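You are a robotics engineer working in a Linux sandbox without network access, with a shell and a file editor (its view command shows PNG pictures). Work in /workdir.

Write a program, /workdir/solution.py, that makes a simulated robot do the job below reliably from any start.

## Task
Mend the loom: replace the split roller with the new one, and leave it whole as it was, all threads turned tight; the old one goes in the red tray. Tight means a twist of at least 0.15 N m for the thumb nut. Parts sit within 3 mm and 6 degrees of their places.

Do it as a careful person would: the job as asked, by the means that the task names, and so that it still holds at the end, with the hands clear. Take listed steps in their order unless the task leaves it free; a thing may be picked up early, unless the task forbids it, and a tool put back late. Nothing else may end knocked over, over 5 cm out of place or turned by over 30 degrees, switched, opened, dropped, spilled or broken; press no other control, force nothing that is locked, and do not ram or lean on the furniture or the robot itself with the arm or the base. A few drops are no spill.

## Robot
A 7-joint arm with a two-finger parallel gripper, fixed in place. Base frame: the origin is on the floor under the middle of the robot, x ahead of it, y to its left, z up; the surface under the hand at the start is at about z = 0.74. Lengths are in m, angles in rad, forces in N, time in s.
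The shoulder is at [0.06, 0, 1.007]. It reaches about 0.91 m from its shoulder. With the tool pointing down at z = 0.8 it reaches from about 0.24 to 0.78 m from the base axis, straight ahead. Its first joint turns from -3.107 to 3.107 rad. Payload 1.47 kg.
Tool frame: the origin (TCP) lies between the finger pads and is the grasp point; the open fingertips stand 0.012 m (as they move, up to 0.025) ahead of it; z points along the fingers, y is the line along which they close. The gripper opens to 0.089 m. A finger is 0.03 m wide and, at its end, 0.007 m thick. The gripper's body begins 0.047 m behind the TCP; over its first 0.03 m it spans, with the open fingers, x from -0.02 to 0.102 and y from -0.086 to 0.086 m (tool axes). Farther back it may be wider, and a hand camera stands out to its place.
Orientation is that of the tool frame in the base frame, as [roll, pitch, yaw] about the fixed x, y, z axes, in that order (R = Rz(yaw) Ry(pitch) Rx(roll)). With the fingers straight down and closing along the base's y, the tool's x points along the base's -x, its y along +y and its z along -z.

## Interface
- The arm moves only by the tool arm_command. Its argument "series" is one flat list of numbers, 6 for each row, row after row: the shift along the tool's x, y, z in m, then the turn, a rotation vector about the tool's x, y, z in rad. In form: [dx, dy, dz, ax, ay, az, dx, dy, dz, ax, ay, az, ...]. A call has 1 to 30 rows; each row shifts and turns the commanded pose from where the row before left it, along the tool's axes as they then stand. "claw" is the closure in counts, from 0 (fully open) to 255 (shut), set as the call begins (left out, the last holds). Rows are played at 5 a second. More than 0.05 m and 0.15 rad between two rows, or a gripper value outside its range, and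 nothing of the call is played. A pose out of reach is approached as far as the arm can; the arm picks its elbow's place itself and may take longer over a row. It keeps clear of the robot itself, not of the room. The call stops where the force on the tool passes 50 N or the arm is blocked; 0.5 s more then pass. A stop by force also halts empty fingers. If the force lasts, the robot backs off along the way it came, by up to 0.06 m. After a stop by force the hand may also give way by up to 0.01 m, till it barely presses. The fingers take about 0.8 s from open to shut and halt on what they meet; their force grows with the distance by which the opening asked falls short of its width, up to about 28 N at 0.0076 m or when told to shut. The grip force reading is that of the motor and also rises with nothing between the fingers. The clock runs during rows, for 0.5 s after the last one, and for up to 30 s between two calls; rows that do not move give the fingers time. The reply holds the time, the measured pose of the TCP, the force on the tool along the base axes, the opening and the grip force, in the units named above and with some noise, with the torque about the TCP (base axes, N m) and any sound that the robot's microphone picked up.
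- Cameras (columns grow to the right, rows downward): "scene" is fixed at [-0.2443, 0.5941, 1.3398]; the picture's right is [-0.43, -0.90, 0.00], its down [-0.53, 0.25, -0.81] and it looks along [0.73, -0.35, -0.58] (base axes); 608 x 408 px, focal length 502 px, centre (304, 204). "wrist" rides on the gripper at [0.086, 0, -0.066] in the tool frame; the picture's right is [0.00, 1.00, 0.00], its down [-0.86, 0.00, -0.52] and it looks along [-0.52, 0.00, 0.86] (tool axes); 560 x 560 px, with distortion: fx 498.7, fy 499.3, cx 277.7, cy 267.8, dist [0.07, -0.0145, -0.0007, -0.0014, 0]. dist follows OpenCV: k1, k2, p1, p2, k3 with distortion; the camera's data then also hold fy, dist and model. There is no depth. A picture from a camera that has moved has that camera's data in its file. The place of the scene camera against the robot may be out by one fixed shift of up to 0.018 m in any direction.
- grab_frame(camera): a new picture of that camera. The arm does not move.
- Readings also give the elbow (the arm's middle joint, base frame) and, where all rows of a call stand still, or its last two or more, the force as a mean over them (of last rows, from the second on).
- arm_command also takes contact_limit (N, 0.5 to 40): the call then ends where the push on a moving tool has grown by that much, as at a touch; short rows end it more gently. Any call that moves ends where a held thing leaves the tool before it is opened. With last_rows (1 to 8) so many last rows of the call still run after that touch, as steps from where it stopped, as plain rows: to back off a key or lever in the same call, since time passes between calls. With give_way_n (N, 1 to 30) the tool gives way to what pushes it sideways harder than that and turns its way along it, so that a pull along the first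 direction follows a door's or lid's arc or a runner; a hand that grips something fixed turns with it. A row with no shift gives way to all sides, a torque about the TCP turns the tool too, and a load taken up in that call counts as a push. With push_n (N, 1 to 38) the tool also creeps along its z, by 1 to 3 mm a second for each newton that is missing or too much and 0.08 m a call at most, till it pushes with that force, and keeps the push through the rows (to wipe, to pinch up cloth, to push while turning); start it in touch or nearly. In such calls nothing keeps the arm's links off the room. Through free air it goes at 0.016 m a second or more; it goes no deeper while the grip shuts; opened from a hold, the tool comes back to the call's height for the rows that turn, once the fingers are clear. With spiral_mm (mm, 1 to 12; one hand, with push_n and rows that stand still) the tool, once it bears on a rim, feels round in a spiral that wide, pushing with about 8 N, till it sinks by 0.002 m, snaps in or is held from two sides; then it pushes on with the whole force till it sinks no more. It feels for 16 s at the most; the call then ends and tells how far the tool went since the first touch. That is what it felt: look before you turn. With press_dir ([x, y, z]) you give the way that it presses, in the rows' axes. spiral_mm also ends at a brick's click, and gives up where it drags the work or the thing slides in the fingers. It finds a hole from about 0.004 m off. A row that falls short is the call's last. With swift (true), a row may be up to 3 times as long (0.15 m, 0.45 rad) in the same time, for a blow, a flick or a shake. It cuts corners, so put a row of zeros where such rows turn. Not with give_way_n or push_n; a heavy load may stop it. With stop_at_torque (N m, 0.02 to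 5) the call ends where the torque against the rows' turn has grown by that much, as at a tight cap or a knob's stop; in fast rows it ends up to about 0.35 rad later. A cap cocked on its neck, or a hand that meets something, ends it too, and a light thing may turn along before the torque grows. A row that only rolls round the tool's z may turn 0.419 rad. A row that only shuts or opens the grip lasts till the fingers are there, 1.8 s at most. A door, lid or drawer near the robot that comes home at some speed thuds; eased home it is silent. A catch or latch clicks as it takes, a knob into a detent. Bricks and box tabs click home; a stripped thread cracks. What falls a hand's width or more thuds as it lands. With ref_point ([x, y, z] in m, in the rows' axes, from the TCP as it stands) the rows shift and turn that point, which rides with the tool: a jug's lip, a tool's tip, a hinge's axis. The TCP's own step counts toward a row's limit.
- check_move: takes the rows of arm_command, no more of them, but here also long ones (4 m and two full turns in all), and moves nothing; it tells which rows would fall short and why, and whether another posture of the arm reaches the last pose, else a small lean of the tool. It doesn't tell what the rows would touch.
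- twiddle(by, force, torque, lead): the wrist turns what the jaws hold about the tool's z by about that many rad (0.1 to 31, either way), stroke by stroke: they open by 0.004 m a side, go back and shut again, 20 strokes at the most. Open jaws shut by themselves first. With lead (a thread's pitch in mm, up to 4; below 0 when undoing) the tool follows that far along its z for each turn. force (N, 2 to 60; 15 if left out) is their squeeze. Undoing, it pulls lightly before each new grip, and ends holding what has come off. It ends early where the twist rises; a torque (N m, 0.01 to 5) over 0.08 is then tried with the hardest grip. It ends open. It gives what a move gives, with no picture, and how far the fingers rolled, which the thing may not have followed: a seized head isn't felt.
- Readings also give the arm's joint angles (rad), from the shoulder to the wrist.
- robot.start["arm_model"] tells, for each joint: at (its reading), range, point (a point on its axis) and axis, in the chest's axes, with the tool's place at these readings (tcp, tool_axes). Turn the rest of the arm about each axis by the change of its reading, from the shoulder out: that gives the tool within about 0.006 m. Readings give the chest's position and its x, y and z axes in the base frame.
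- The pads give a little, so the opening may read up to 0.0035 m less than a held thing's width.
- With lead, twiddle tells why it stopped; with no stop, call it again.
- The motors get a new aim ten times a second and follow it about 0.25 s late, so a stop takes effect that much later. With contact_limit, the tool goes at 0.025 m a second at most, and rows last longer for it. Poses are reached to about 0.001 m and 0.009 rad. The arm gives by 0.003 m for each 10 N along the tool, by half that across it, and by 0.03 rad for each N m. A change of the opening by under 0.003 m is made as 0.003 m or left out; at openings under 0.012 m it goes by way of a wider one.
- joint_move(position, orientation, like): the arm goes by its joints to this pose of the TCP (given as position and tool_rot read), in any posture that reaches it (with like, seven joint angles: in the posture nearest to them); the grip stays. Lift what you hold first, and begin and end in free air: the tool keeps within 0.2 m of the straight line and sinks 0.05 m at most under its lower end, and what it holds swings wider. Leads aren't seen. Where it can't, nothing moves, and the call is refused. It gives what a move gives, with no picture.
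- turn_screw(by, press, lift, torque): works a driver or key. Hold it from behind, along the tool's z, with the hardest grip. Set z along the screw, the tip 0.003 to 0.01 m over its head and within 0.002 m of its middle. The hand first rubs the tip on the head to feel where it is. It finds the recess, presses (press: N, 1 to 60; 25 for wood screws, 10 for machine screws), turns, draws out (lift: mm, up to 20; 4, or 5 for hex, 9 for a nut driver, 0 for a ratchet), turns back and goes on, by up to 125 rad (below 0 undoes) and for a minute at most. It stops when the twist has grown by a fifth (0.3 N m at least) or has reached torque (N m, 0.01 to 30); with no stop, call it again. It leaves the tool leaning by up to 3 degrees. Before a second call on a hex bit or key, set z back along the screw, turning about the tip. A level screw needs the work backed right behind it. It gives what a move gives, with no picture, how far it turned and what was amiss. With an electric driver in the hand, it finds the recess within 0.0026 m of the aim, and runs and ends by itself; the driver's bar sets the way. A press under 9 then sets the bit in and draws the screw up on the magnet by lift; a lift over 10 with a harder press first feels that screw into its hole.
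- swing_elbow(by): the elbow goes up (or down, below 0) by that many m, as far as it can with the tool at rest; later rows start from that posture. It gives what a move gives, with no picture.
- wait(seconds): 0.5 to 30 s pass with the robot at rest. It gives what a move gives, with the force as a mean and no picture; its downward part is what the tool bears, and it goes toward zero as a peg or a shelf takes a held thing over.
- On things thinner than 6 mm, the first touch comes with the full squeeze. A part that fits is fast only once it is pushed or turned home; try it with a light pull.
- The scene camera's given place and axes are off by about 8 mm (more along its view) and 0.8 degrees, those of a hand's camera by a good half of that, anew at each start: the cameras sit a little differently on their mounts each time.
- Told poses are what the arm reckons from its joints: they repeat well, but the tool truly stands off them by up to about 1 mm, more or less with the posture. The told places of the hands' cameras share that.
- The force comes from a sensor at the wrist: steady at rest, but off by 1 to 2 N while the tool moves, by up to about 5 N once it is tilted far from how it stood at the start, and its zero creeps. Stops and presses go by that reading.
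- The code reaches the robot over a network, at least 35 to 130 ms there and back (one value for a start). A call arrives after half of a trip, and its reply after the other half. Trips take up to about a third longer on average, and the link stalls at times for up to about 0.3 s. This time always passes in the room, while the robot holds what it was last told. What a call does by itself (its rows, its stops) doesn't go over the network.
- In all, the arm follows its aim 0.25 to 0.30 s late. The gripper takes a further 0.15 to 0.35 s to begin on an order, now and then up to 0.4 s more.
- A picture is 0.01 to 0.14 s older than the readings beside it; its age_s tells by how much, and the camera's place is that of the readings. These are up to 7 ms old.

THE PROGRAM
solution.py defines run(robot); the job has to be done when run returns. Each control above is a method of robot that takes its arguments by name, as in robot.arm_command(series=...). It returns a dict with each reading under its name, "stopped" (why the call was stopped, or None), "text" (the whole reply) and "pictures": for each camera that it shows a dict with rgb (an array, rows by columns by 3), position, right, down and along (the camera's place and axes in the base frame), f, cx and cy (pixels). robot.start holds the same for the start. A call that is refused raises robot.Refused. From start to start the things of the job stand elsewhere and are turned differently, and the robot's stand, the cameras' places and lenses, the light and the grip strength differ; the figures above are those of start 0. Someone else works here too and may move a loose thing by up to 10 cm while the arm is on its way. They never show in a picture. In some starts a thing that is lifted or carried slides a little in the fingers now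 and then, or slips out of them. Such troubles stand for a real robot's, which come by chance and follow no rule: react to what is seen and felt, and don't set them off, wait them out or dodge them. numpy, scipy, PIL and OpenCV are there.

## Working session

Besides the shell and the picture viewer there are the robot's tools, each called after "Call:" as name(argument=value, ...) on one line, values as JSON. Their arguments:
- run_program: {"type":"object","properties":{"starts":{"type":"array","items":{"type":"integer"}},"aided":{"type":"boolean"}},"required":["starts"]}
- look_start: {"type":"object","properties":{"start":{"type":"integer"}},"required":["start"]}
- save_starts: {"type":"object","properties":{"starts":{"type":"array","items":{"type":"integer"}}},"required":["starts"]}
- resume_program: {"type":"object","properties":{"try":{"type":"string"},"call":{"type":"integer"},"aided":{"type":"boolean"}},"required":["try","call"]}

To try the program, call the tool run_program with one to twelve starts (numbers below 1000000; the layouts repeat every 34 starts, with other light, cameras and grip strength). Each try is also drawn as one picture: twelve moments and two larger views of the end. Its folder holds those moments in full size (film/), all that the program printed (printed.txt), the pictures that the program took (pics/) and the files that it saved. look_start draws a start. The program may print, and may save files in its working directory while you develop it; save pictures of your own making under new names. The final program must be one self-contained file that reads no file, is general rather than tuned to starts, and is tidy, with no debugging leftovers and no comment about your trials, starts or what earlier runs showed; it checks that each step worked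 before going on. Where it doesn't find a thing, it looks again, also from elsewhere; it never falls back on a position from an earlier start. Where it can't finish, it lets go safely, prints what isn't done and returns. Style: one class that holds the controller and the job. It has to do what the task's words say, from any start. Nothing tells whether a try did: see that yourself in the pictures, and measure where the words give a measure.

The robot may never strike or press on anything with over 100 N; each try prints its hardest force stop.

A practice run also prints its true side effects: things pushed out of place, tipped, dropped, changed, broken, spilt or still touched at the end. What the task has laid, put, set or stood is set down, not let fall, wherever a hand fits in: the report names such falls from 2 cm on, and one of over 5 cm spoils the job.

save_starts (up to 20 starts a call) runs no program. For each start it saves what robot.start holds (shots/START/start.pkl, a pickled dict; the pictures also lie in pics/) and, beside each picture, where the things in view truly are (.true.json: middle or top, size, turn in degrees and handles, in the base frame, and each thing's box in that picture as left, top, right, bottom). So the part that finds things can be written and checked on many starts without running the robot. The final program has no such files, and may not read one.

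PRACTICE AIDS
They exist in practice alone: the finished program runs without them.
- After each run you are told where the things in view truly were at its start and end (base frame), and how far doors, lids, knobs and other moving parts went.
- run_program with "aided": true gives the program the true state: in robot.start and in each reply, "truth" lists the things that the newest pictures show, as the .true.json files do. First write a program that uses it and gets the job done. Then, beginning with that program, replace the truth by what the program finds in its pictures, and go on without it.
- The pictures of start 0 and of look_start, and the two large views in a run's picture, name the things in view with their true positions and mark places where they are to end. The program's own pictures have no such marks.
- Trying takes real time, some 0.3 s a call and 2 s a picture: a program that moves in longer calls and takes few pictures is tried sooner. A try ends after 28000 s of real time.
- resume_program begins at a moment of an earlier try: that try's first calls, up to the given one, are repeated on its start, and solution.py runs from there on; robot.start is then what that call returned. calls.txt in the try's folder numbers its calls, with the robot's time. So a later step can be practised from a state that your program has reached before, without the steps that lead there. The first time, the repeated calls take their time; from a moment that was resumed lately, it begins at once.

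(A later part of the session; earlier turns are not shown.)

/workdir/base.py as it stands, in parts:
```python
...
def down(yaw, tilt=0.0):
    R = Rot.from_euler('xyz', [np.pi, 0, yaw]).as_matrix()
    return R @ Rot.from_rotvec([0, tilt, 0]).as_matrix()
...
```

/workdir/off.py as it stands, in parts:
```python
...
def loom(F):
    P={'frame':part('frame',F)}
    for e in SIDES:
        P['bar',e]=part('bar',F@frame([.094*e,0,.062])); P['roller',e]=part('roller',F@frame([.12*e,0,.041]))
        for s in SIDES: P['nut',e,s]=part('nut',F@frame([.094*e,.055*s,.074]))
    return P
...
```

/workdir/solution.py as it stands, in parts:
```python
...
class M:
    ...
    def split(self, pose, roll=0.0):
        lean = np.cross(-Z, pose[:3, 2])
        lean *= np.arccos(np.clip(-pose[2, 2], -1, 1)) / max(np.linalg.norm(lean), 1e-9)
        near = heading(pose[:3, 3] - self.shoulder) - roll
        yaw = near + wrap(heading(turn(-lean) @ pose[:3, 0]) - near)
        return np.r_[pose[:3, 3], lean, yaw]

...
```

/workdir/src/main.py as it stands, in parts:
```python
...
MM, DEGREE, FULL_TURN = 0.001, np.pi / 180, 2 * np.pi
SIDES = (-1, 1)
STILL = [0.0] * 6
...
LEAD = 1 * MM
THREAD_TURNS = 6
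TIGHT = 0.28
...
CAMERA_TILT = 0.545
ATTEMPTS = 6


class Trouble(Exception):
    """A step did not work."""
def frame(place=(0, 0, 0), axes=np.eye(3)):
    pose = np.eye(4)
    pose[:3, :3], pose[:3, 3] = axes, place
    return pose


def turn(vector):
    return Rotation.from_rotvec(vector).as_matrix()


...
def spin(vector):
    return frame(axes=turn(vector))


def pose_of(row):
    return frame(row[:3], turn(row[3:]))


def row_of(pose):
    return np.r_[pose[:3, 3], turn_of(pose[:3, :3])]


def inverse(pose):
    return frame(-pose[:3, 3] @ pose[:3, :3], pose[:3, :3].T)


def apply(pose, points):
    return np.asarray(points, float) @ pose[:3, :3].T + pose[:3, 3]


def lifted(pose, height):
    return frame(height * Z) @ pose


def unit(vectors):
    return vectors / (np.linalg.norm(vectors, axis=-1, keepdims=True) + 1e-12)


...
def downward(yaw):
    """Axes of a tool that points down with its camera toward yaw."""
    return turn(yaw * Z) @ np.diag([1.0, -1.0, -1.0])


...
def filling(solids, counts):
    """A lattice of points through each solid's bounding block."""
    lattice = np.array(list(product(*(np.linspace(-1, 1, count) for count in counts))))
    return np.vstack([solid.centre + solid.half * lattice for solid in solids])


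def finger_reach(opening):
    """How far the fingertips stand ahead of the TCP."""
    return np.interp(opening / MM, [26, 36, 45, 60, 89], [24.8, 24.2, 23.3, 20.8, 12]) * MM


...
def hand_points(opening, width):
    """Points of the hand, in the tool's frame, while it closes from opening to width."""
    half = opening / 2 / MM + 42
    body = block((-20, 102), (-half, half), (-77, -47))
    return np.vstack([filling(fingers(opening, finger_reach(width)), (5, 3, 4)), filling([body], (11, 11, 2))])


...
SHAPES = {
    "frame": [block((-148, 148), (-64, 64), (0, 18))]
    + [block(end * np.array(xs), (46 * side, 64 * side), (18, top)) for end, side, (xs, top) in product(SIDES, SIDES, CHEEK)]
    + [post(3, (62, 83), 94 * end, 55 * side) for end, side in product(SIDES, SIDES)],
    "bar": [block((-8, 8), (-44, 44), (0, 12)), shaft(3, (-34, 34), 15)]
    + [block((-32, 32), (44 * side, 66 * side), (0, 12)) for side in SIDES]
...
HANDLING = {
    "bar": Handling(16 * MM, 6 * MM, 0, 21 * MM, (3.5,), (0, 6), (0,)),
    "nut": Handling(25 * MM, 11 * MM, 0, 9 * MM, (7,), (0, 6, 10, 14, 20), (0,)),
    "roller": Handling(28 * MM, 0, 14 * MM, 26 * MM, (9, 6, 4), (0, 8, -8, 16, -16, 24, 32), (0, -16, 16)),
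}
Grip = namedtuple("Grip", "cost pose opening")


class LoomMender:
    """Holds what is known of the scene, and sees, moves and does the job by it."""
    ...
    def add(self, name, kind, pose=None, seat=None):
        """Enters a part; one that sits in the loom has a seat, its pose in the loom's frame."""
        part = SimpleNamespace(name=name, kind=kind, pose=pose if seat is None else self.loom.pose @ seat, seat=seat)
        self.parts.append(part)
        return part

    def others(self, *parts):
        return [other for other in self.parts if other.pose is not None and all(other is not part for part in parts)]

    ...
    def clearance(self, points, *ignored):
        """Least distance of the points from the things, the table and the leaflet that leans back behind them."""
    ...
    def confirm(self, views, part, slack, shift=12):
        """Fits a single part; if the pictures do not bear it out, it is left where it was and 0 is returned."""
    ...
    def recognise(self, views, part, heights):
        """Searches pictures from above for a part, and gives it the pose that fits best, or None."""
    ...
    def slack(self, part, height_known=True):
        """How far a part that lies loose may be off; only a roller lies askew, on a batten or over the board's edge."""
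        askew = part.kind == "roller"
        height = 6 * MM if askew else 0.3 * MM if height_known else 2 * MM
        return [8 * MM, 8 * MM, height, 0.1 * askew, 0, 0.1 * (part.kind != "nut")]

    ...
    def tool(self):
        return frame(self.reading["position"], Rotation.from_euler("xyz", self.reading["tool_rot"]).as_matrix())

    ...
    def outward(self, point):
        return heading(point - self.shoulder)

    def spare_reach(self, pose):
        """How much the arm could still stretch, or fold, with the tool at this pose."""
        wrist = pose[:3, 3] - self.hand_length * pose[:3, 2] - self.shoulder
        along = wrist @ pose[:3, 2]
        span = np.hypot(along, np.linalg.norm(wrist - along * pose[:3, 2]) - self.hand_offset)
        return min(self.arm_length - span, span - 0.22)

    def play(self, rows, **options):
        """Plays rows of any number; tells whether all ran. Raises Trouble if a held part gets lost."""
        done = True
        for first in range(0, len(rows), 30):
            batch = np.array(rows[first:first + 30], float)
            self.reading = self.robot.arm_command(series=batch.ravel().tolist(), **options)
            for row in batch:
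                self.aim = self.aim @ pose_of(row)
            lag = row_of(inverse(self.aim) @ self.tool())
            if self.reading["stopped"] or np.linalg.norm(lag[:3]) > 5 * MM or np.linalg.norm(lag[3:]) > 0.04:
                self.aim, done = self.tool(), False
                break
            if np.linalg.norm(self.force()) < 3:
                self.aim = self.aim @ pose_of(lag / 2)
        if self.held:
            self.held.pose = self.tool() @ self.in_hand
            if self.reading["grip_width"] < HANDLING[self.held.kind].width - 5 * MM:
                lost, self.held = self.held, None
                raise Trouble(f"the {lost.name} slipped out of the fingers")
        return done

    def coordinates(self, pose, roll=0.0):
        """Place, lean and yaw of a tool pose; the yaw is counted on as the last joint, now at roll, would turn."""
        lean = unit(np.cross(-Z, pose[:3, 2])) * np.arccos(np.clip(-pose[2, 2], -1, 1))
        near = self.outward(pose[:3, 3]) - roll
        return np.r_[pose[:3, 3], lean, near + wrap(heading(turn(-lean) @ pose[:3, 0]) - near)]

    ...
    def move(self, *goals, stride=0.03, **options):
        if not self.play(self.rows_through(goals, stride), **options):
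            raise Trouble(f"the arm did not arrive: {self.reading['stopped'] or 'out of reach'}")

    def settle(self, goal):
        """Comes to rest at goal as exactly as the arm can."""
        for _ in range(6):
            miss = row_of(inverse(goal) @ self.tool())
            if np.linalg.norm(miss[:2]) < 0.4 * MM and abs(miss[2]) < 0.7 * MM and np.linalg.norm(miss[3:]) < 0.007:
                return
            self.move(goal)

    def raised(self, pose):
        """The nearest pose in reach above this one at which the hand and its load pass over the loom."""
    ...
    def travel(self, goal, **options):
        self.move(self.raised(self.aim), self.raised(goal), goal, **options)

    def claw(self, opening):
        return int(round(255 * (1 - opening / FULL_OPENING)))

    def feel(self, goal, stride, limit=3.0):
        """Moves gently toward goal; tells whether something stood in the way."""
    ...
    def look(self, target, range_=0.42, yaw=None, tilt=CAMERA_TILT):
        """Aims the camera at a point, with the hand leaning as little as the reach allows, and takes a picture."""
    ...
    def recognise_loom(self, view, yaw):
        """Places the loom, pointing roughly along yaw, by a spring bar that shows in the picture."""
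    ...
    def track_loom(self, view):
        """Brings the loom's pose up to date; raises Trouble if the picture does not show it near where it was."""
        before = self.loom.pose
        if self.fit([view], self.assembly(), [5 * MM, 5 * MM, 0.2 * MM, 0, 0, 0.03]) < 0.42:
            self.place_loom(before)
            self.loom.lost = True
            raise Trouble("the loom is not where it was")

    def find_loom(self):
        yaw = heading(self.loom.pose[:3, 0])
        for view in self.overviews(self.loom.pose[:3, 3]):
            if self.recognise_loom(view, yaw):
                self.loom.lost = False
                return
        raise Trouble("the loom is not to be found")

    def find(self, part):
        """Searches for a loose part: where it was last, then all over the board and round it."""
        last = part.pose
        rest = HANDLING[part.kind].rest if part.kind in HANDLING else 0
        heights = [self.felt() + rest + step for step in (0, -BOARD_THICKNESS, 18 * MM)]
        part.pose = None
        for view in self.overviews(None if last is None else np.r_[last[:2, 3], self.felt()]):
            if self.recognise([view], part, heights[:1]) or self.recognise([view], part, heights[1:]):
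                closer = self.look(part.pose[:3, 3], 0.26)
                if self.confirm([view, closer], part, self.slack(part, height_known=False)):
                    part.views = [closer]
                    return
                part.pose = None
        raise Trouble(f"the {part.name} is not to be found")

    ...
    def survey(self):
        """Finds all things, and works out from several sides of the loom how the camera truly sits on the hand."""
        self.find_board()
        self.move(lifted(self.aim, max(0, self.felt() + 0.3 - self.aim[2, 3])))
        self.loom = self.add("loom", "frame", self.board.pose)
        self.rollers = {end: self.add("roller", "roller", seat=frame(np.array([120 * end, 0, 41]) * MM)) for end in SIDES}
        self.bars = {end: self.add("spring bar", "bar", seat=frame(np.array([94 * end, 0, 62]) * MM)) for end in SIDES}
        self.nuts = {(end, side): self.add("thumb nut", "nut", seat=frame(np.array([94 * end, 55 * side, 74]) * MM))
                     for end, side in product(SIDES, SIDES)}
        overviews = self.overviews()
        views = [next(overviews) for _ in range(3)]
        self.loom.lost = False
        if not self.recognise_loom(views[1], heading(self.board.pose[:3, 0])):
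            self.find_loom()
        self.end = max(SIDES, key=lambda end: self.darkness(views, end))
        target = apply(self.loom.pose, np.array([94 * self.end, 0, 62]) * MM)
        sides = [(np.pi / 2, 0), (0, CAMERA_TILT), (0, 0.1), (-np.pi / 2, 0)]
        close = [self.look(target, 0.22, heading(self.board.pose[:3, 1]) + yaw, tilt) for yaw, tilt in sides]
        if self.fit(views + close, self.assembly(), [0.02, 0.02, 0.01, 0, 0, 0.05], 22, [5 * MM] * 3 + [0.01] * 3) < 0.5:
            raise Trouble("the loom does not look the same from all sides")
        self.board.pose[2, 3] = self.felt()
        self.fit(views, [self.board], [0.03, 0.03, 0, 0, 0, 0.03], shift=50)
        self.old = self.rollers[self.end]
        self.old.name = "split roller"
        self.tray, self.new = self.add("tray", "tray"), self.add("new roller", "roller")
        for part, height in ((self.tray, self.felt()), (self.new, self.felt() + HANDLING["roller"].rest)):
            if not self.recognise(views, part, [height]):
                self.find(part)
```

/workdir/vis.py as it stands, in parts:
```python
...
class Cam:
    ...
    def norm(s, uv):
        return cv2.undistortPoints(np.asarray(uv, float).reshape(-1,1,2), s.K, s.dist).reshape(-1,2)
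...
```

```bash
cd /workdir && python - <<'EOF'
s=open('src/main.py').read()
s=s.replace('''ATTEMPTS = 6
''','''HOVER = 60 * MM
ATTEMPTS = 6
''')
s=s.replace('''0, 9 * MM, (7,)''','''0, 3 * MM, (7.5,)''').replace("14 * MM, 26 * MM,","14 * MM, 35 * MM,")
s=s.replace('''Grip = namedtuple("Grip", "cost pose opening")
''','''Grip = namedtuple("Grip", "cost pose opening")
# Ways to turn a nut, in degrees: how far the hand leans to gain reach, and the sweep of one stroke.
STROKES = ((0, 270), (6, 135), (10, 135), (14, 135), (14, 90), (20, 90))
''')
s=s.replace('''part = SimpleNamespace(name=name, kind=kind, pose=pose if seat is None else self.loom.pose @ seat, seat=seat)
''','''pose = pose if seat is None else self.loom.pose @ seat
        part = SimpleNamespace(name=name, kind=kind, pose=pose, seat=seat, home=seat, lost=False, tight=False)
''')
s=s.replace('''                lost, self.held = self.held, None
                raise Trouble(f"the {lost.name} slipped out of the fingers")''','''                part, self.held = self.held, None
                part.lost = True
                raise Trouble(f"the {part.name} slipped out of the fingers")''')
s=s.replace('''                if self.confirm([view, closer], part, self.slack(part, height_known=False)):
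                    part.views = [closer]
                    return
                part.pose = None
''','''                if self.confirm([closer], part, self.slack(part, height_known=False)):
                    part.lost = False
                    return
                part.pose = None
''')
s=s.replace('''        self.loom.lost = False
        if not self.recognise_loom(views[1]''','''        if not self.recognise_loom(views[1]''')
s=s.replace('''            if not self.recognise(views, part, [height]):
                self.find(part)
''','''            if not self.recognise(views, part, [height]):
                self.find(part)
        self.new.home = self.old.home

    def check(self, view, part):
        """Brings a part's pose up to date; raises Trouble if the picture does not show it near where it was."""
        if part.seat is not None:
            self.track_loom(view)
        elif not self.confirm([view], part, self.slack(part)):
            part.lost = True
            raise Trouble(f"the {part.name} is not where it was")

    def sits(self, view, part, seat):
        """Whether the picture shows the part at that seat in the loom."""
        before, part.pose = part.pose, self.loom.pose @ seat
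        support = self.confirm([view], part, [2 * MM, 2 * MM, 2 * MM, 0.03, 0, 0.03], shift=4)
        miss = row_of(inverse(self.loom.pose @ seat) @ part.pose)
        part.pose = before
        return bool(support) and np.all(abs(miss[:3]) < np.array([2.5, 3.5, 2.5]) * MM)

    def relocate(self, part):
        """Finds a lost part again; it may have fallen into its seat."""
        taken = any(other.seat is not None and other.home is part.home for other in self.others(part))
        if part.home is not None and not taken:
            seat = lifted(part.home, THREAD_TURNS * LEAD * (part.kind == "nut"))
            last, part.pose = part.pose, None
            view = self.look(apply(self.loom.pose, seat[:3, 3]), 0.22, tilt=0.2)
            part.pose = last
            self.track_loom(view)
            if self.sits(view, part, seat):
                part.seat, part.pose, part.lost = seat, self.loom.pose @ seat, False
                return
        self.find(part)

    # ---------------------------------------------------------------- choosing grasps

    def grip_of(self, kind, pitch, depth, offset=0, play=16):
        """The tool's pose in the part's frame, pitched about the line along which the fingers close."""
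        handling, axes = HANDLING[kind], downward(np.pi / 2) @ turn(pitch * DEGREE * Y)
        cost = abs(pitch) / 8 + abs(offset) / 16 + (handling.depths[0] - depth) / 3 + (play < 16) / 2
        if kind != "roller":
            depth -= 15 * np.sin(pitch * DEGREE)
        spot = handling.level * Z + offset * MM * Y
        return Grip(cost, frame(spot - (finger_reach(handling.width) - depth * MM) * axes[:, 2], axes), handling.width + play * MM)

    def equivalents(self, kind, pose):
        """The poses, each with a cost, in which a part looks the same as in this one."""
        if kind != "roller":
            return [(0, pose @ spin(yaw * DEGREE * Z)) for yaw in range(0, 360, 30 if kind == "nut" else 180)]
        across = unit(np.cross(pose[:3, 1], Z))
        pose = frame(pose[:3, 3], np.column_stack([across, pose[:3, 1], np.cross(across, pose[:3, 1])]))
        return [(abs(roll) / 8, pose @ spin(yaw * Z) @ spin(roll * DEGREE * Y)) for roll in range(-32, 33, 4) for yaw in (0, np.pi)]

    def awkwardness(self, tool, points, part):
        """What it costs to work with the tool at this pose: infinite if it is out of reach or meets something."""
        back = tool @ frame(-HOVER * Z)
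        spare = min(self.spare_reach(pose) for pose in (tool, back, lifted(tool, HANDLING[part.kind].entry + 10 * MM)))
        roll = abs(self.coordinates(tool)[6] - self.outward(tool[:3, 3]))
        if spare < 6 * MM or roll > 2.4:
            return np.inf
        room = self.clearance(np.vstack([apply(tool, points), apply(back, points)]), part)
        return np.inf if room < -0.5 * MM else roll / 3 + max(0, 2 - spare / (10 * MM)) + max(0, 5 - room / MM)

    def easiest(self, part, grip, poses, limit=np.inf):
        """Of the part's poses, each with a cost, the one that is cheapest with this grip: its cost and the pose."""
        points, best = hand_points(grip.opening, HANDLING[part.kind].width), (limit, None)
        options = [(cost + more, twin) for cost, pose in poses for more, twin in self.equivalents(part.kind, pose)]
        for cost, pose in sorted(options, key=lambda option: option[0]):
            if cost < best[0]:
                best = min(best, (cost + self.awkwardness(pose @ grip.pose, points, part), pose), key=lambda option: option[0])
        return best

    def plan(self, part, goals, pitches=None):
        """The grip that best suits both where the part is and one of the goals, with the pose to take it in, or None."""
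        handling, best = HANDLING[part.kind], (np.inf, None)
        grips = [self.grip_of(part.kind, *choice) for choice in product(pitches or handling.pitches, handling.depths, handling.offsets, (16, 8))]
        for grip in sorted(grips, key=lambda grip: grip.cost):
            here, pose = self.easiest(part, grip, [(grip.cost, part.pose)], best[0])
            if pose is not None:
                cost, goal = self.easiest(part, grip, [(here + cost, goal) for cost, goal in goals], best[0])
                if goal is not None:
                    best = cost, (grip, pose)
        return best[1]

    def parking(self, part):
        """Free places on the felt along the board's near edge, the nearer the cheaper."""
        points, spots = filling(SHAPES[part.kind], (5, 5, 2)), []
        for x in np.arange(-0.26, 0.27, 0.02):
            pose = self.board.pose @ frame((x, -0.1, HANDLING[part.kind].rest), turn(np.pi / 2 * Z))
            if self.room(apply(pose, points), self.others(part, self.board)) > 30 * MM:
                spots.append((np.linalg.norm(pose[:3, 3] - part.pose[:3, 3]) / 0.05, pose))
        return spots

    def in_tray(self):
        return [(abs(x) / 10, self.tray.pose @ frame(np.array([x, 0, 18]) * MM)) for x in (0, -12, 12)]

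    # ---------------------------------------------------------------- handling

    def approach(self, part, grip, goal):
        """Hovers with open fingers over the place where the part is to be gripped, and checks that it is there."""
        self.grip = grip
        self.travel(goal @ frame(-HOVER * Z), claw=self.claw(grip.opening))
        self.play([STILL])
        self.check(self.snap(), part)

    def reach_in(self, part, goal):
        self.settle(goal @ frame(-25 * MM * Z))
        self.feel(goal, 3 * MM)
        if np.linalg.norm(self.tool()[:3, 3] - goal[:3, 3]) > 3.5 * MM:
            raise Trouble(f"the fingers met something on their way to the {part.name}")

    def close_on(self, part):
        self.play([STILL], claw=255)
        if abs(self.reading["grip_width"] - HANDLING[part.kind].width) > 3 * MM:
            part.lost = part.seat is None
            raise Trouble(f"the fingers did not close on the {part.name}")

    def hold(self, part):
        """Notes that the part now rides in the fingers, which have centred it between them."""
        seen = row_of(self.grip.pose @ inverse(self.tool()) @ part.pose)
        self.in_hand = inverse(self.grip.pose) @ pose_of(seen * [0, 1, 1, 1, 0, 0])
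        self.held, part.seat = part, None

    def pick(self, part, goals, pitches=None):
        """Takes up a part with a grip that suits the goals; if there is none, it is first moved to a handier place."""
        for _ in range(4):
            if part.kind == "roller" and part.seat is None:
                self.check(self.look(part.pose[:3, 3], 0.26), part)
            direct = self.plan(part, goals, pitches)
            chosen = direct or self.plan(part, self.parking(part))
            if not chosen:
                raise Trouble(f"there is no way to grip the {part.name}")
            grip, planned = chosen
            twin = inverse(part.pose) @ planned
            self.approach(part, grip, planned @ grip.pose)
            if np.linalg.norm(part.pose[:3, 3] - planned[:3, 3]) > 5 * MM:
                continue
            pose = part.pose @ twin
            self.reach_in(part, pose @ grip.pose)
            self.close_on(part)
            entry = HANDLING[part.kind].entry * (part.seat is not None)
            part.pose = pose
            self.hold(part)
            if self.feel(lifted(self.aim, entry + 8 * MM), 4 * MM, limit=5):
                raise Trouble(f"the {part.name} does not come up")
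            if direct:
                return
            self.set_down(self.parking(part))
        raise Trouble(f"the {part.name} does not stay in one place")

    def check_grip(self, view):
        """Measures anew how the held part sits in the fingers; returns how far it has slid."""
        part, before = self.held, self.in_hand
        part.pose = view.tool @ before
        if part.kind == "nut":
            self.fit([view], [part], [0.5 * MM, 5 * MM, 0, 0, 0, 0], shift=30)
        if part.kind != "nut" or np.linalg.norm((inverse(view.tool) @ part.pose - before)[:3, 3]) > 1.5 * MM:
            self.fit([view], [part], [0.5 * MM, 5 * MM, 5 * MM, 0.2, 0, 0.005], shift=30)
        self.in_hand = inverse(view.tool) @ part.pose
        return np.linalg.norm((self.in_hand - before)[:3, 3])

    def carry(self, goals, height):
        """Carries the held part to that height over the easiest of the goals; returns that goal and a picture."""
        _, goal = self.easiest(self.held, self.grip._replace(pose=inverse(self.in_hand)), goals)
        if goal is None:
            raise Trouble(f"the {self.held.name} cannot be put in place as it is held")
        self.travel(lifted(goal, height) @ inverse(self.in_hand))
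        self.play([STILL])
        return goal, self.snap()

    def let_go(self):
        self.held = None
        self.play([STILL], claw=self.claw(self.grip.opening))
        self.move(self.aim @ frame(-45 * MM * Z), self.aim @ frame(-45 * MM * Z))

    def set_down(self, goals):
        """Lowers the held part at one of the goals till it rests, and lets go."""
        part = self.held
        goal, view = self.carry(goals, 30 * MM)
        self.check_grip(view)
        goal = goal @ inverse(self.in_hand)
        self.feel(lifted(goal, 6 * MM), 4 * MM)
        if not self.feel(lifted(goal, -6 * MM), 1 * MM) or self.tool()[2, 3] > goal[2, 3] + 6 * MM:
            raise Trouble(f"the {part.name} did not come to rest where it should")
        self.let_go()
        part.pose = goal @ self.in_hand
        part.lost = not self.confirm([self.snap()], part, self.slack(part))

    def insert(self, seat, goal=None):
        """Lowers the held part into a seat of the loom, and checks by its depth that it has gone in."""
        part, entry = self.held, HANDLING[self.held.kind].entry
        if goal is None:
            goal, view = self.carry([(0, self.loom.pose @ seat)], entry + 10 * MM)
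        else:
            self.travel(lifted(goal, entry + 10 * MM) @ inverse(self.in_hand))
            self.play([STILL])
            view = self.snap()
        seat = inverse(self.loom.pose) @ goal
        for attempt in range(3):
            if self.check_grip(view) > 1.5 * MM and part.kind == "nut":
                raise Trouble(f"the {part.name} has slid in the fingers")
            self.track_loom(view)
            goal = self.loom.pose @ seat @ inverse(self.in_hand)
            self.settle(lifted(goal, entry + 3 * MM))
            touched = self.feel(lifted(goal, -3 * MM), 0.7 * MM if part.kind == "nut" else 1.3 * MM)
            tolerance = min(entry / 2, 3 * MM)
            if attempt and self.tool()[2, 3] > goal[2, 3] + tolerance:
                self.play([STILL] * 10, push_n=5, spiral_mm=4, press_dir=(-self.aim[2, :3]).tolist())
                self.aim = self.tool()
            if touched and self.tool()[2, 3] < goal[2, 3] + tolerance:
                return
            self.move(lifted(goal, entry + 10 * MM), lifted(goal, entry + 10 * MM), stride=10 * MM)
            view = self.snap()
        raise Trouble(f"the {part.name} does not go into its place")

    # ---------------------------------------------------------------- turning nuts

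    def nut_pose(self, place, roll):
        """The pose of an upright nut in which the gripping hand's camera stands at roll from straight outward."""
        return frame(place, turn((self.outward(place) + roll - np.pi / 2) * Z))

    def stroke_for(self, nut):
        """The hand's pitch (degrees) and the sweep (rad) with which the nut can be turned on its stud."""
        place = apply(self.loom.pose, nut.home[:3, 3] + 20 * MM * Z)
        for pitch, sweep in STROKES:
            grip = self.grip_of("nut", pitch, 0)
            if all(self.spare_reach(self.nut_pose(place, side * sweep * DEGREE / 2) @ grip.pose) > 10 * MM for side in SIDES):
                return pitch, sweep * DEGREE
        raise Trouble("a thumb nut is out of reach")

    def nut_grip(self, nut, pitch):
        """A grip on a nut on its stud, as deep as the spring under the fingertips allows."""
        rise = (nut.seat[2, 3] - nut.home[2, 3]) / MM
        return self.grip_of("nut", pitch, min(3.5 + rise + 15 * np.sin(pitch * DEGREE), HANDLING["nut"].depths[0]), play=11)

    def roll(self, nut):
        return self.coordinates(self.tool(), self.reading["joint angles"][6])[6] - self.outward(nut.pose[:3, 3])

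    def twist(self, nut, angle, pace=0.41, lead=LEAD, **options):
        """Turns the hand about the nut's axis, anticlockwise from above, following the thread; returns how far it got."""
        leans = abs(self.grip.pose[2, 2]) < 0.9999
        count = int(abs(angle) / (min(pace, 0.14) if leans else pace)) + 1
        screw = frame(lead * angle / FULL_TURN / count * Z, turn(angle / count * Z))
        before = self.roll(nut)
        self.play([row_of(inverse(self.grip.pose) @ screw @ self.grip.pose)] * count, **options)
        turned = self.roll(nut) - before
        if nut.seat is not None:
            nut.seat = lifted(nut.seat, lead * turned / FULL_TURN)
            nut.seat[2, 3] = np.clip(nut.seat[2, 3], nut.home[2, 3], nut.home[2, 3] + THREAD_TURNS * LEAD)
            nut.pose = self.loom.pose @ nut.seat
        return turned

    def grip_nut(self, nut, pitch, roll):
        """Comes to a nut on its stud and grips it, with the hand at that roll."""
        grip = self.nut_grip(nut, pitch)
        self.approach(nut, grip, self.nut_pose(nut.pose[:3, 3], roll) @ grip.pose)
        self.reach_in(nut, self.nut_pose(nut.pose[:3, 3], roll) @ grip.pose)
        self.regrip(nut, pitch, roll)

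    def regrip(self, nut, pitch, roll):
        """Opens, turns the hand to that roll and grips the nut again."""
        if self.reading["grip_width"] < self.grip.opening - 4 * MM:
            self.play([STILL], claw=self.claw(HANDLING["nut"].width + 11 * MM))
            self.twist(nut, roll - self.roll(nut), lead=0)
        self.grip = self.nut_grip(nut, pitch)
        self.settle(self.nut_pose(nut.pose[:3, 3], roll) @ self.grip.pose, 0.7 * MM)
        self.no_torque = self.reading["ft_torque"][2]
        self.close_on(nut)

    def held_by_thread(self):
        """Pulls lightly on the gripped nut; if it does not come, the hand goes back down."""
        before = self.aim
        if self.feel(lifted(before, 5 * MM), 0.6 * MM):
            self.move(before)
            return True
        return False

    def unscrew(self, nut):
        """Turns a nut till it comes off its stud, and holds it."""
        pitch, sweep = self.stroke_for(nut)
        self.grip_nut(nut, pitch, -sweep / 2)
        for _ in range(int((THREAD_TURNS + 4) * FULL_TURN / sweep)):
            if self.twist(nut, sweep) < sweep / 2:
                raise Trouble("the thumb nut does not turn")
            if nut.seat[2, 3] - nut.home[2, 3] > (THREAD_TURNS - 0.1) * LEAD and not self.held_by_thread():
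                self.held, self.in_hand, nut.seat = nut, inverse(self.grip.pose), None
                self.move(lifted(self.aim, 8 * MM))
                return
            self.regrip(nut, pitch, -sweep / 2)
        raise Trouble("the thumb nut does not come off")

    def start_thread(self, nut, pitch, sweep):
        """Sets the held nut on its stud and turns it till the thread holds it."""
        seat = lifted(nut.home, THREAD_TURNS * LEAD)
        for _ in range(3):
            self.insert(seat, self.nut_pose(apply(self.loom.pose, seat[:3, 3]), sweep / 2))
            turned = self.twist(nut, -sweep, stop_at_torque=0.15)
            if self.held_by_thread():
                self.held, nut.seat = None, lifted(seat, LEAD * turned / FULL_TURN)
                nut.pose = self.loom.pose @ nut.seat
                return
            self.move(lifted(self.aim, 8 * MM))
        raise Trouble("the thumb nut's thread does not take")

    def tighten(self, nut, pitch, sweep):
        """Runs the gripped nut down, briskly while it is far from its seat, and ends in small steps at the full twist."""
        twists = [0.0]
        for _ in range(150):
            left = self.roll(nut) + sweep / 2
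            if left < 0.15:
                self.regrip(nut, pitch, sweep / 2)
                left = sweep
            to_seat = (nut.seat[2, 3] - nut.home[2, 3]) / LEAD * FULL_TURN - 1.5
            if twists[-1] > 0.08:
                self.twist(nut, -0.05)
            elif to_seat > 0.5:
                self.twist(nut, -min(left, to_seat), stop_at_torque=0.15)
            else:
                self.twist(nut, -left, pace=0.1, stop_at_torque=0.15)
            twists.append(self.reading["ft_torque"][2] - self.no_torque)
            if min(twists[-2:]) > TIGHT or twists[-1] > 1.25 * TIGHT:
                return
        raise Trouble("the thumb nut does not get tight")

    # ---------------------------------------------------------------- the job

    def take_off(self, part):
        """Takes a nut or the bar off the loom and lays it aside."""
        if part.seat is not None:
            if part.kind == "nut":
                self.unscrew(part)
            else:
                self.pick(part, self.parking(part))
            self.set_down(self.parking(part))

    def scrap(self, roller):
        """Lays a roller in the tray, unless it lies there."""
        if not self.lies_in_tray(roller):
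            self.check(self.look(self.tray.pose[:3, 3], 0.3), self.tray)
            self.pick(roller, self.in_tray())
            self.set_down(self.in_tray())
            if roller.lost or not self.lies_in_tray(roller):
                raise Trouble(f"the {roller.name} is not to be seen in the tray")

    def lies_in_tray(self, roller):
        ends = apply(inverse(self.tray.pose) @ roller.pose, [-64 * MM * Y, 64 * MM * Y])
        return np.all(abs(ends) < np.array([47, 84, 24]) * MM)

    def put_in(self, part):
        """Puts the roller or the bar in its place in the loom."""
        if part.seat is None:
            self.pick(part, [(0, self.loom.pose @ part.home)])
            self.insert(part.home)
            self.let_go()
            part.lost, view = True, self.snap()
            part.pose = self.loom.pose @ part.home
            self.track_loom(view)
            if not self.sits(view, part, part.home):
                raise Trouble(f"the {part.name} does not sit right")
            part.seat, part.lost = part.home, False

    def fasten(self, nut):
        """Puts a nut on its stud, unless it is there, and turns it tight."""
        pitch, sweep = self.stroke_for(nut)
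        if nut.seat is None:
            self.pick(nut, [(0, self.loom.pose @ nut.home)], [pitch])
            self.start_thread(nut, pitch, sweep)
            self.regrip(nut, pitch, sweep / 2)
        else:
            self.grip_nut(nut, pitch, min(sweep / 2, 1.0))
        self.tighten(nut, pitch, sweep)
        self.let_go()
        view = self.snap()
        self.track_loom(view)
        if not self.sits(view, nut, nut.home):
            raise Trouble("the thumb nut is tight but not down on the bar")
        nut.seat = nut.home

    def inspect(self):
        """Looks once more at the mended end and the tray, and takes the hand away."""
        view = self.look(self.bars[self.end].pose[:3, 3], 0.24, tilt=0.2)
        self.track_loom(view)
        wrong = [part.name for part in (self.new, self.bars[self.end], *(self.nuts[self.end, side] for side in SIDES))
                 if not self.sits(view, part, part.home)]
        view = self.look(self.tray.pose[:3, 3], 0.36)
        if not (self.recognise([view], self.old, [self.tray.pose[2, 3] + 18 * MM]) and self.lies_in_tray(self.old)):
            wrong.append(self.old.name)
        if wrong:
            raise Trouble("not seen in place: " + ", ".join(wrong))

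    def stand_clear(self):
        """Sets down what the hand holds, opens it and lifts it clear."""
        self.aim = self.tool()
        if self.held:
            self.move(lifted(self.aim, 10 * MM))
            self.set_down(self.parking(self.held))
        elif self.grip and self.aim[2, 3] < self.raised(self.aim)[2, 3]:
            self.let_go()
        self.move(self.raised(self.aim))

    def persist(self, action, *parts):
        """Does a step; after trouble it stands clear, finds what is lost and tries again."""
        trouble = None
        for _ in range(ATTEMPTS):
            try:
                if trouble:
                    self.stand_clear()
                if self.loom.lost:
                    self.find_loom()
                for part in self.parts:
                    if part.lost:
                        self.relocate(part)
                return action(*parts)
            except Trouble as latest:
                trouble = latest
                print(f"Trying again: {trouble}.")
        raise trouble

    def mend(self):
        left = ["find the loom and its parts", "mend the loom"]
        try:
            self.survey()
            bar, order = self.bars[self.end], sorted(SIDES, key=lambda side: self.spare_reach(self.nuts[self.end, side].pose @ spin(np.pi * X)), reverse=True)
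            near, far = (self.nuts[self.end, side] for side in order)
            steps = [("take off the near thumb nut", self.take_off, near),
                     ("take off the far thumb nut", self.take_off, far),
                     ("take off the spring bar", self.take_off, bar),
                     ("lay the split roller in the tray", self.scrap, self.old),
                     ("put in the new roller", self.put_in, self.new),
                     ("put back the spring bar", self.put_in, bar),
                     ("screw on the far thumb nut", self.fasten, far),
                     ("screw on the near thumb nut", self.fasten, near),
                     *(("tighten a thumb nut at the other end", self.fasten, self.nuts[-self.end, side]) for side in order),
                     ("check the result", self.inspect)]
            for number, (_, action, *parts) in enumerate(steps):
                left = [title for title, *_ in steps[number:]]
                self.persist(action, *parts)
            print("The loom is mended.")
        except (Trouble, self.robot.Refused) as trouble:
            print(f"Stopped: {trouble}. Not done: {'; '.join(left)}.")
            try:
                self.stand_clear()
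            except (Trouble, self.robot.Refused) as trouble:
                print(f"The hand is not clear: {trouble}.")


def run(robot):
    LoomMender(robot).mend()
''')
s=s.replace('''    def settle(self, goal):''','''    def settle(self, goal, tolerance=0.4 * MM):''').replace("np.linalg.norm(miss[:2]) < 0.4 * MM","np.linalg.norm(miss[:2]) < tolerance")
open('src/main.py','w').write(s)
EOF
cat > src/dev.py <<'EOF'


# ------------------------------------------------------------------ development wrapper (not part of the final program)
import copy, pickle, time, traceback
np.set_printoptions(suppress=True, precision=1, linewidth=220)
SKIP = ('time_s','position','tool_rot','wrist_force','ft_torque','grip_width','grasp_force','joint angles','elbow','chest position','chest axes',"joints allow a turn about the tool's z of",'mean force')
class Spy:
    def __init__(s, robot):
        s.robot, s.start, s.Refused, s.calls, s.n, s.truth, s.t = robot, robot.start, robot.Refused, CALLS0, 0, [], 0
        s.log = open('log.txt', 'w')
    def say(s, *a):
        print(f'[{s.calls} {s.t:.0f}s]', *a, file=s.log, flush=True)
    def arm_command(s, **k):
        r = s.robot.arm_command(**k); s.calls += 1; s.t = r['time_s']
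        extra = [l[:200] for l in r['text'].split('\n') if l.split(':')[0] not in SKIP and l.strip()]
        o = {a: b for a, b in k.items() if a != 'series'}
        s.say('      .', len(k['series']) // 6, o or '', np.array(r['position']) * 1000, 'F', r.get('mean force', r['wrist_force']), 'T', r['ft_torque'][2], 'w', r['grip_width'], 'q7', r['joint angles'][6], extra or '')
        return r
    def grab_frame(s, **k):
        r = s.robot.grab_frame(**k); s.calls += 1; s.n += 1; s.truth = r.get('truth', [])
        return r
NAMES = {'frame': ['loom frame'], 'bar': ['spring bar'], 'nut': ['thumb nut'], 'roller': ['roller', 'split roller'], 'tray': ['red tray'], 'board': ['green project board']}
MID = {'frame': .0415, 'bar': .009, 'nut': .008, 'roller': 0, 'tray': .011, 'board': -.004}
class Dev(LoomMender):
    def state(s):
        return {k: v for k, v in s.__dict__.items() if k != 'robot'}
    def err(s, part):
        if part.pose is None: return None
        c = apply(part.pose, MID[part.kind] * Z)
        T = [np.array(t['centre']) for t in s.robot.truth if t['name'] in NAMES[part.kind] and 'centre' in t]
        return (c - min(T, key=lambda t: np.linalg.norm(t - c))) * 1000 if T else None
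    def snap(s):
        v = super().snap(); v.n = s.robot.n
        d = dict(lens={**v.lens, 'rgb': cv2.imencode('.jpg', v.lens['rgb'][..., ::-1], [cv2.IMWRITE_JPEG_QUALITY, 97])[1]}, opening=v.opening, truth=s.robot.truth,
                 parts=[vars(p) for p in s.parts], error=s.camera_error, mount=s.mount, in_hand=s.in_hand, held=[i for i, p in enumerate(s.parts) if p is s.held])
        pickle.dump(d, open(f'v{s.robot.n:03d}.pkl', 'wb')); s.robot.say('    snap', s.robot.n)
        return v
    def fit(s, views, parts, slack, *a, **k):
        b = parts[0].pose; r = super().fit(views, parts, slack, *a, **k)
        s.robot.say('    fit', [v.n for v in views], parts[0].kind, len(parts), round(float(r), 2), 'moved', row_of(inverse(b) @ parts[0].pose) * 1000, 'err', s.err(parts[0]))
        return r
def traced(name):
    def f(s, *a, **k):
        s.robot.say(' >', name, *[x.name for x in a if hasattr(x, 'name')]); t = time.process_time()
        try: r = getattr(LoomMender, name)(s, *a, **k)
        except Trouble as e: s.robot.say(' !', name, e); raise
        if name == 'plan' and r: s.robot.say('   plan', round(r[0].cost, 2), row_of(r[0].pose @ inverse(frame(axes=downward(np.pi / 2)))) * 1000, r[0].opening, 'spin', round(float(np.degrees(np.arcsin(r[1][2, 0]))), 1), 'cpu', round(time.process_time() - t, 1))
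        elif isinstance(r, (bool, float, np.floating, np.bool_)) or name == 'stroke_for': s.robot.say('   =', name, r)
        return r
    setattr(Dev, name, f)
for n in 'survey find find_loom relocate plan pick set_down insert unscrew start_thread tighten held_by_thread sits check_grip colour_share has_ring darkness stand_clear stroke_for let_go'.split(): traced(n)
def persist(s, action, *parts):
    s.count = getattr(s, 'count', 0) + 1
    if s.count < getattr(s, 'skip_to', 0): return
    pickle.dump((s.robot.calls, s.count, {k: v for k, v in s.state().items() if k not in ('grip', 'reading')}), open(f'state{s.count}.pkl', 'wb'))
    s.robot.say('STEP', s.count, action.__name__, *[p.name for p in parts])
    return LoomMender.persist(s, action, *parts)
Dev.persist = persist
def run(robot):
    d = Dev(Spy(robot))
    if RESUME:
        import base64
        _, count, st = pickle.loads(base64.b64decode(RESUME))
        st.pop('aim'); d.__dict__.update(st); d.count, d.skip_to, d.survey = 0, count, lambda: None
    try: d.mend()
    except Exception: print(traceback.format_exc()[-1500:])
    d.robot.say('END')
EOF
cat > build.py <<'EOF'
import sys,pickle,base64
s=open('src/main.py').read()
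if len(sys.argv)>1 and sys.argv[1]=='final':
    open('solution.py','w').write(s); sys.exit()
res,calls=None,0
if len(sys.argv)>1:
    b=open(sys.argv[1],'rb').read(); calls=pickle.loads(b)[0]; res=base64.b64encode(b).decode(); print('resume at call',calls)
open('solution.py','w').write(s+f'\nRESUME={res!r}\nCALLS0={calls}\n'+open('src/dev.py').read())
EOF
python build.py && python -c "import solution" && python -m pyflakes src/main.py; wc -l src/main.py
```

```text
1165 src/main.py
python3.13: No module named pyflakes
```

Call:
run_program(starts=[0], aided=true)

```text
start 0: the program ran to its end; ended at 839 s after 560 calls; force stops 0; side effects: none; picture: runs/014_start0/film.png
truly, at the start (base frame, m): roller middle [0.364, 0.463, 0.793], turned 45.0 degrees; spring bar middle [0.383, 0.445, 0.823], turned -45.0 degrees; roller middle [0.212, 0.455, 0.766], turned -89.0 degrees; spring bar middle [0.515, 0.312, 0.823], turned -45.0 degrees; thumb nut middle [0.344, 0.406, 0.834], turned -45.0 degrees; thumb nut middle [0.421, 0.484, 0.834], turned -45.0 degrees; thumb nut middle [0.477, 0.273, 0.834], turned -45.0 degrees; thumb nut middle [0.554, 0.351, 0.834], turned -45.0 degrees; split roller middle [0.534, 0.294, 0.793], turned 45.0 degrees; scrap tray top [0.643, 0.177, 0.756], turned -45.0 degrees; loom frame middle [0.449, 0.378, 0.793], turned -45.0 degrees; green project board middle [0.438, 0.339, 0.748], turned -45.0 degrees; leaflet middle [0.695, 0.491, 0.873], turned -39.0 degrees; red tray middle [0.643, 0.177, 0.763], turned -45.0 degrees
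truly, at the end (base frame, m): roller middle [0.362, 0.466, 0.793], turned 44.0 degrees; spring bar middle [0.38, 0.447, 0.823], turned -45.0 degrees; roller middle [0.531, 0.295, 0.793], turned -135.0 degrees; spring bar middle [0.513, 0.313, 0.823], turned 135.0 degrees; thumb nut middle [0.341, 0.409, 0.834], turned -75.0 degrees; thumb nut middle [0.42, 0.486, 0.834], turned -75.0 degrees; thumb nut middle [0.473, 0.275, 0.834], turned -66.0 degrees; thumb nut middle [0.552, 0.352, 0.834], turned -117.0 degrees; split roller middle [0.642, 0.177, 0.77], turned 45.0 degrees; scrap tray top [0.644, 0.177, 0.756], turned -45.0 degrees; red tray middle [0.644, 0.177, 0.763], turned -45.0 degrees; green project board middle [0.438, 0.339, 0.748], turned -45.0 degrees; loom frame middle [0.447, 0.38, 0.793], turned -45.0 degrees; leaflet middle [0.695, 0.491, 0.873], turned -39.0 degrees
Trying again: the tray is not where it was.
Trying again: the spring bar slipped out of the fingers.
Trying again: the thumb nut has slid in the fingers.
The loom is mended.
```

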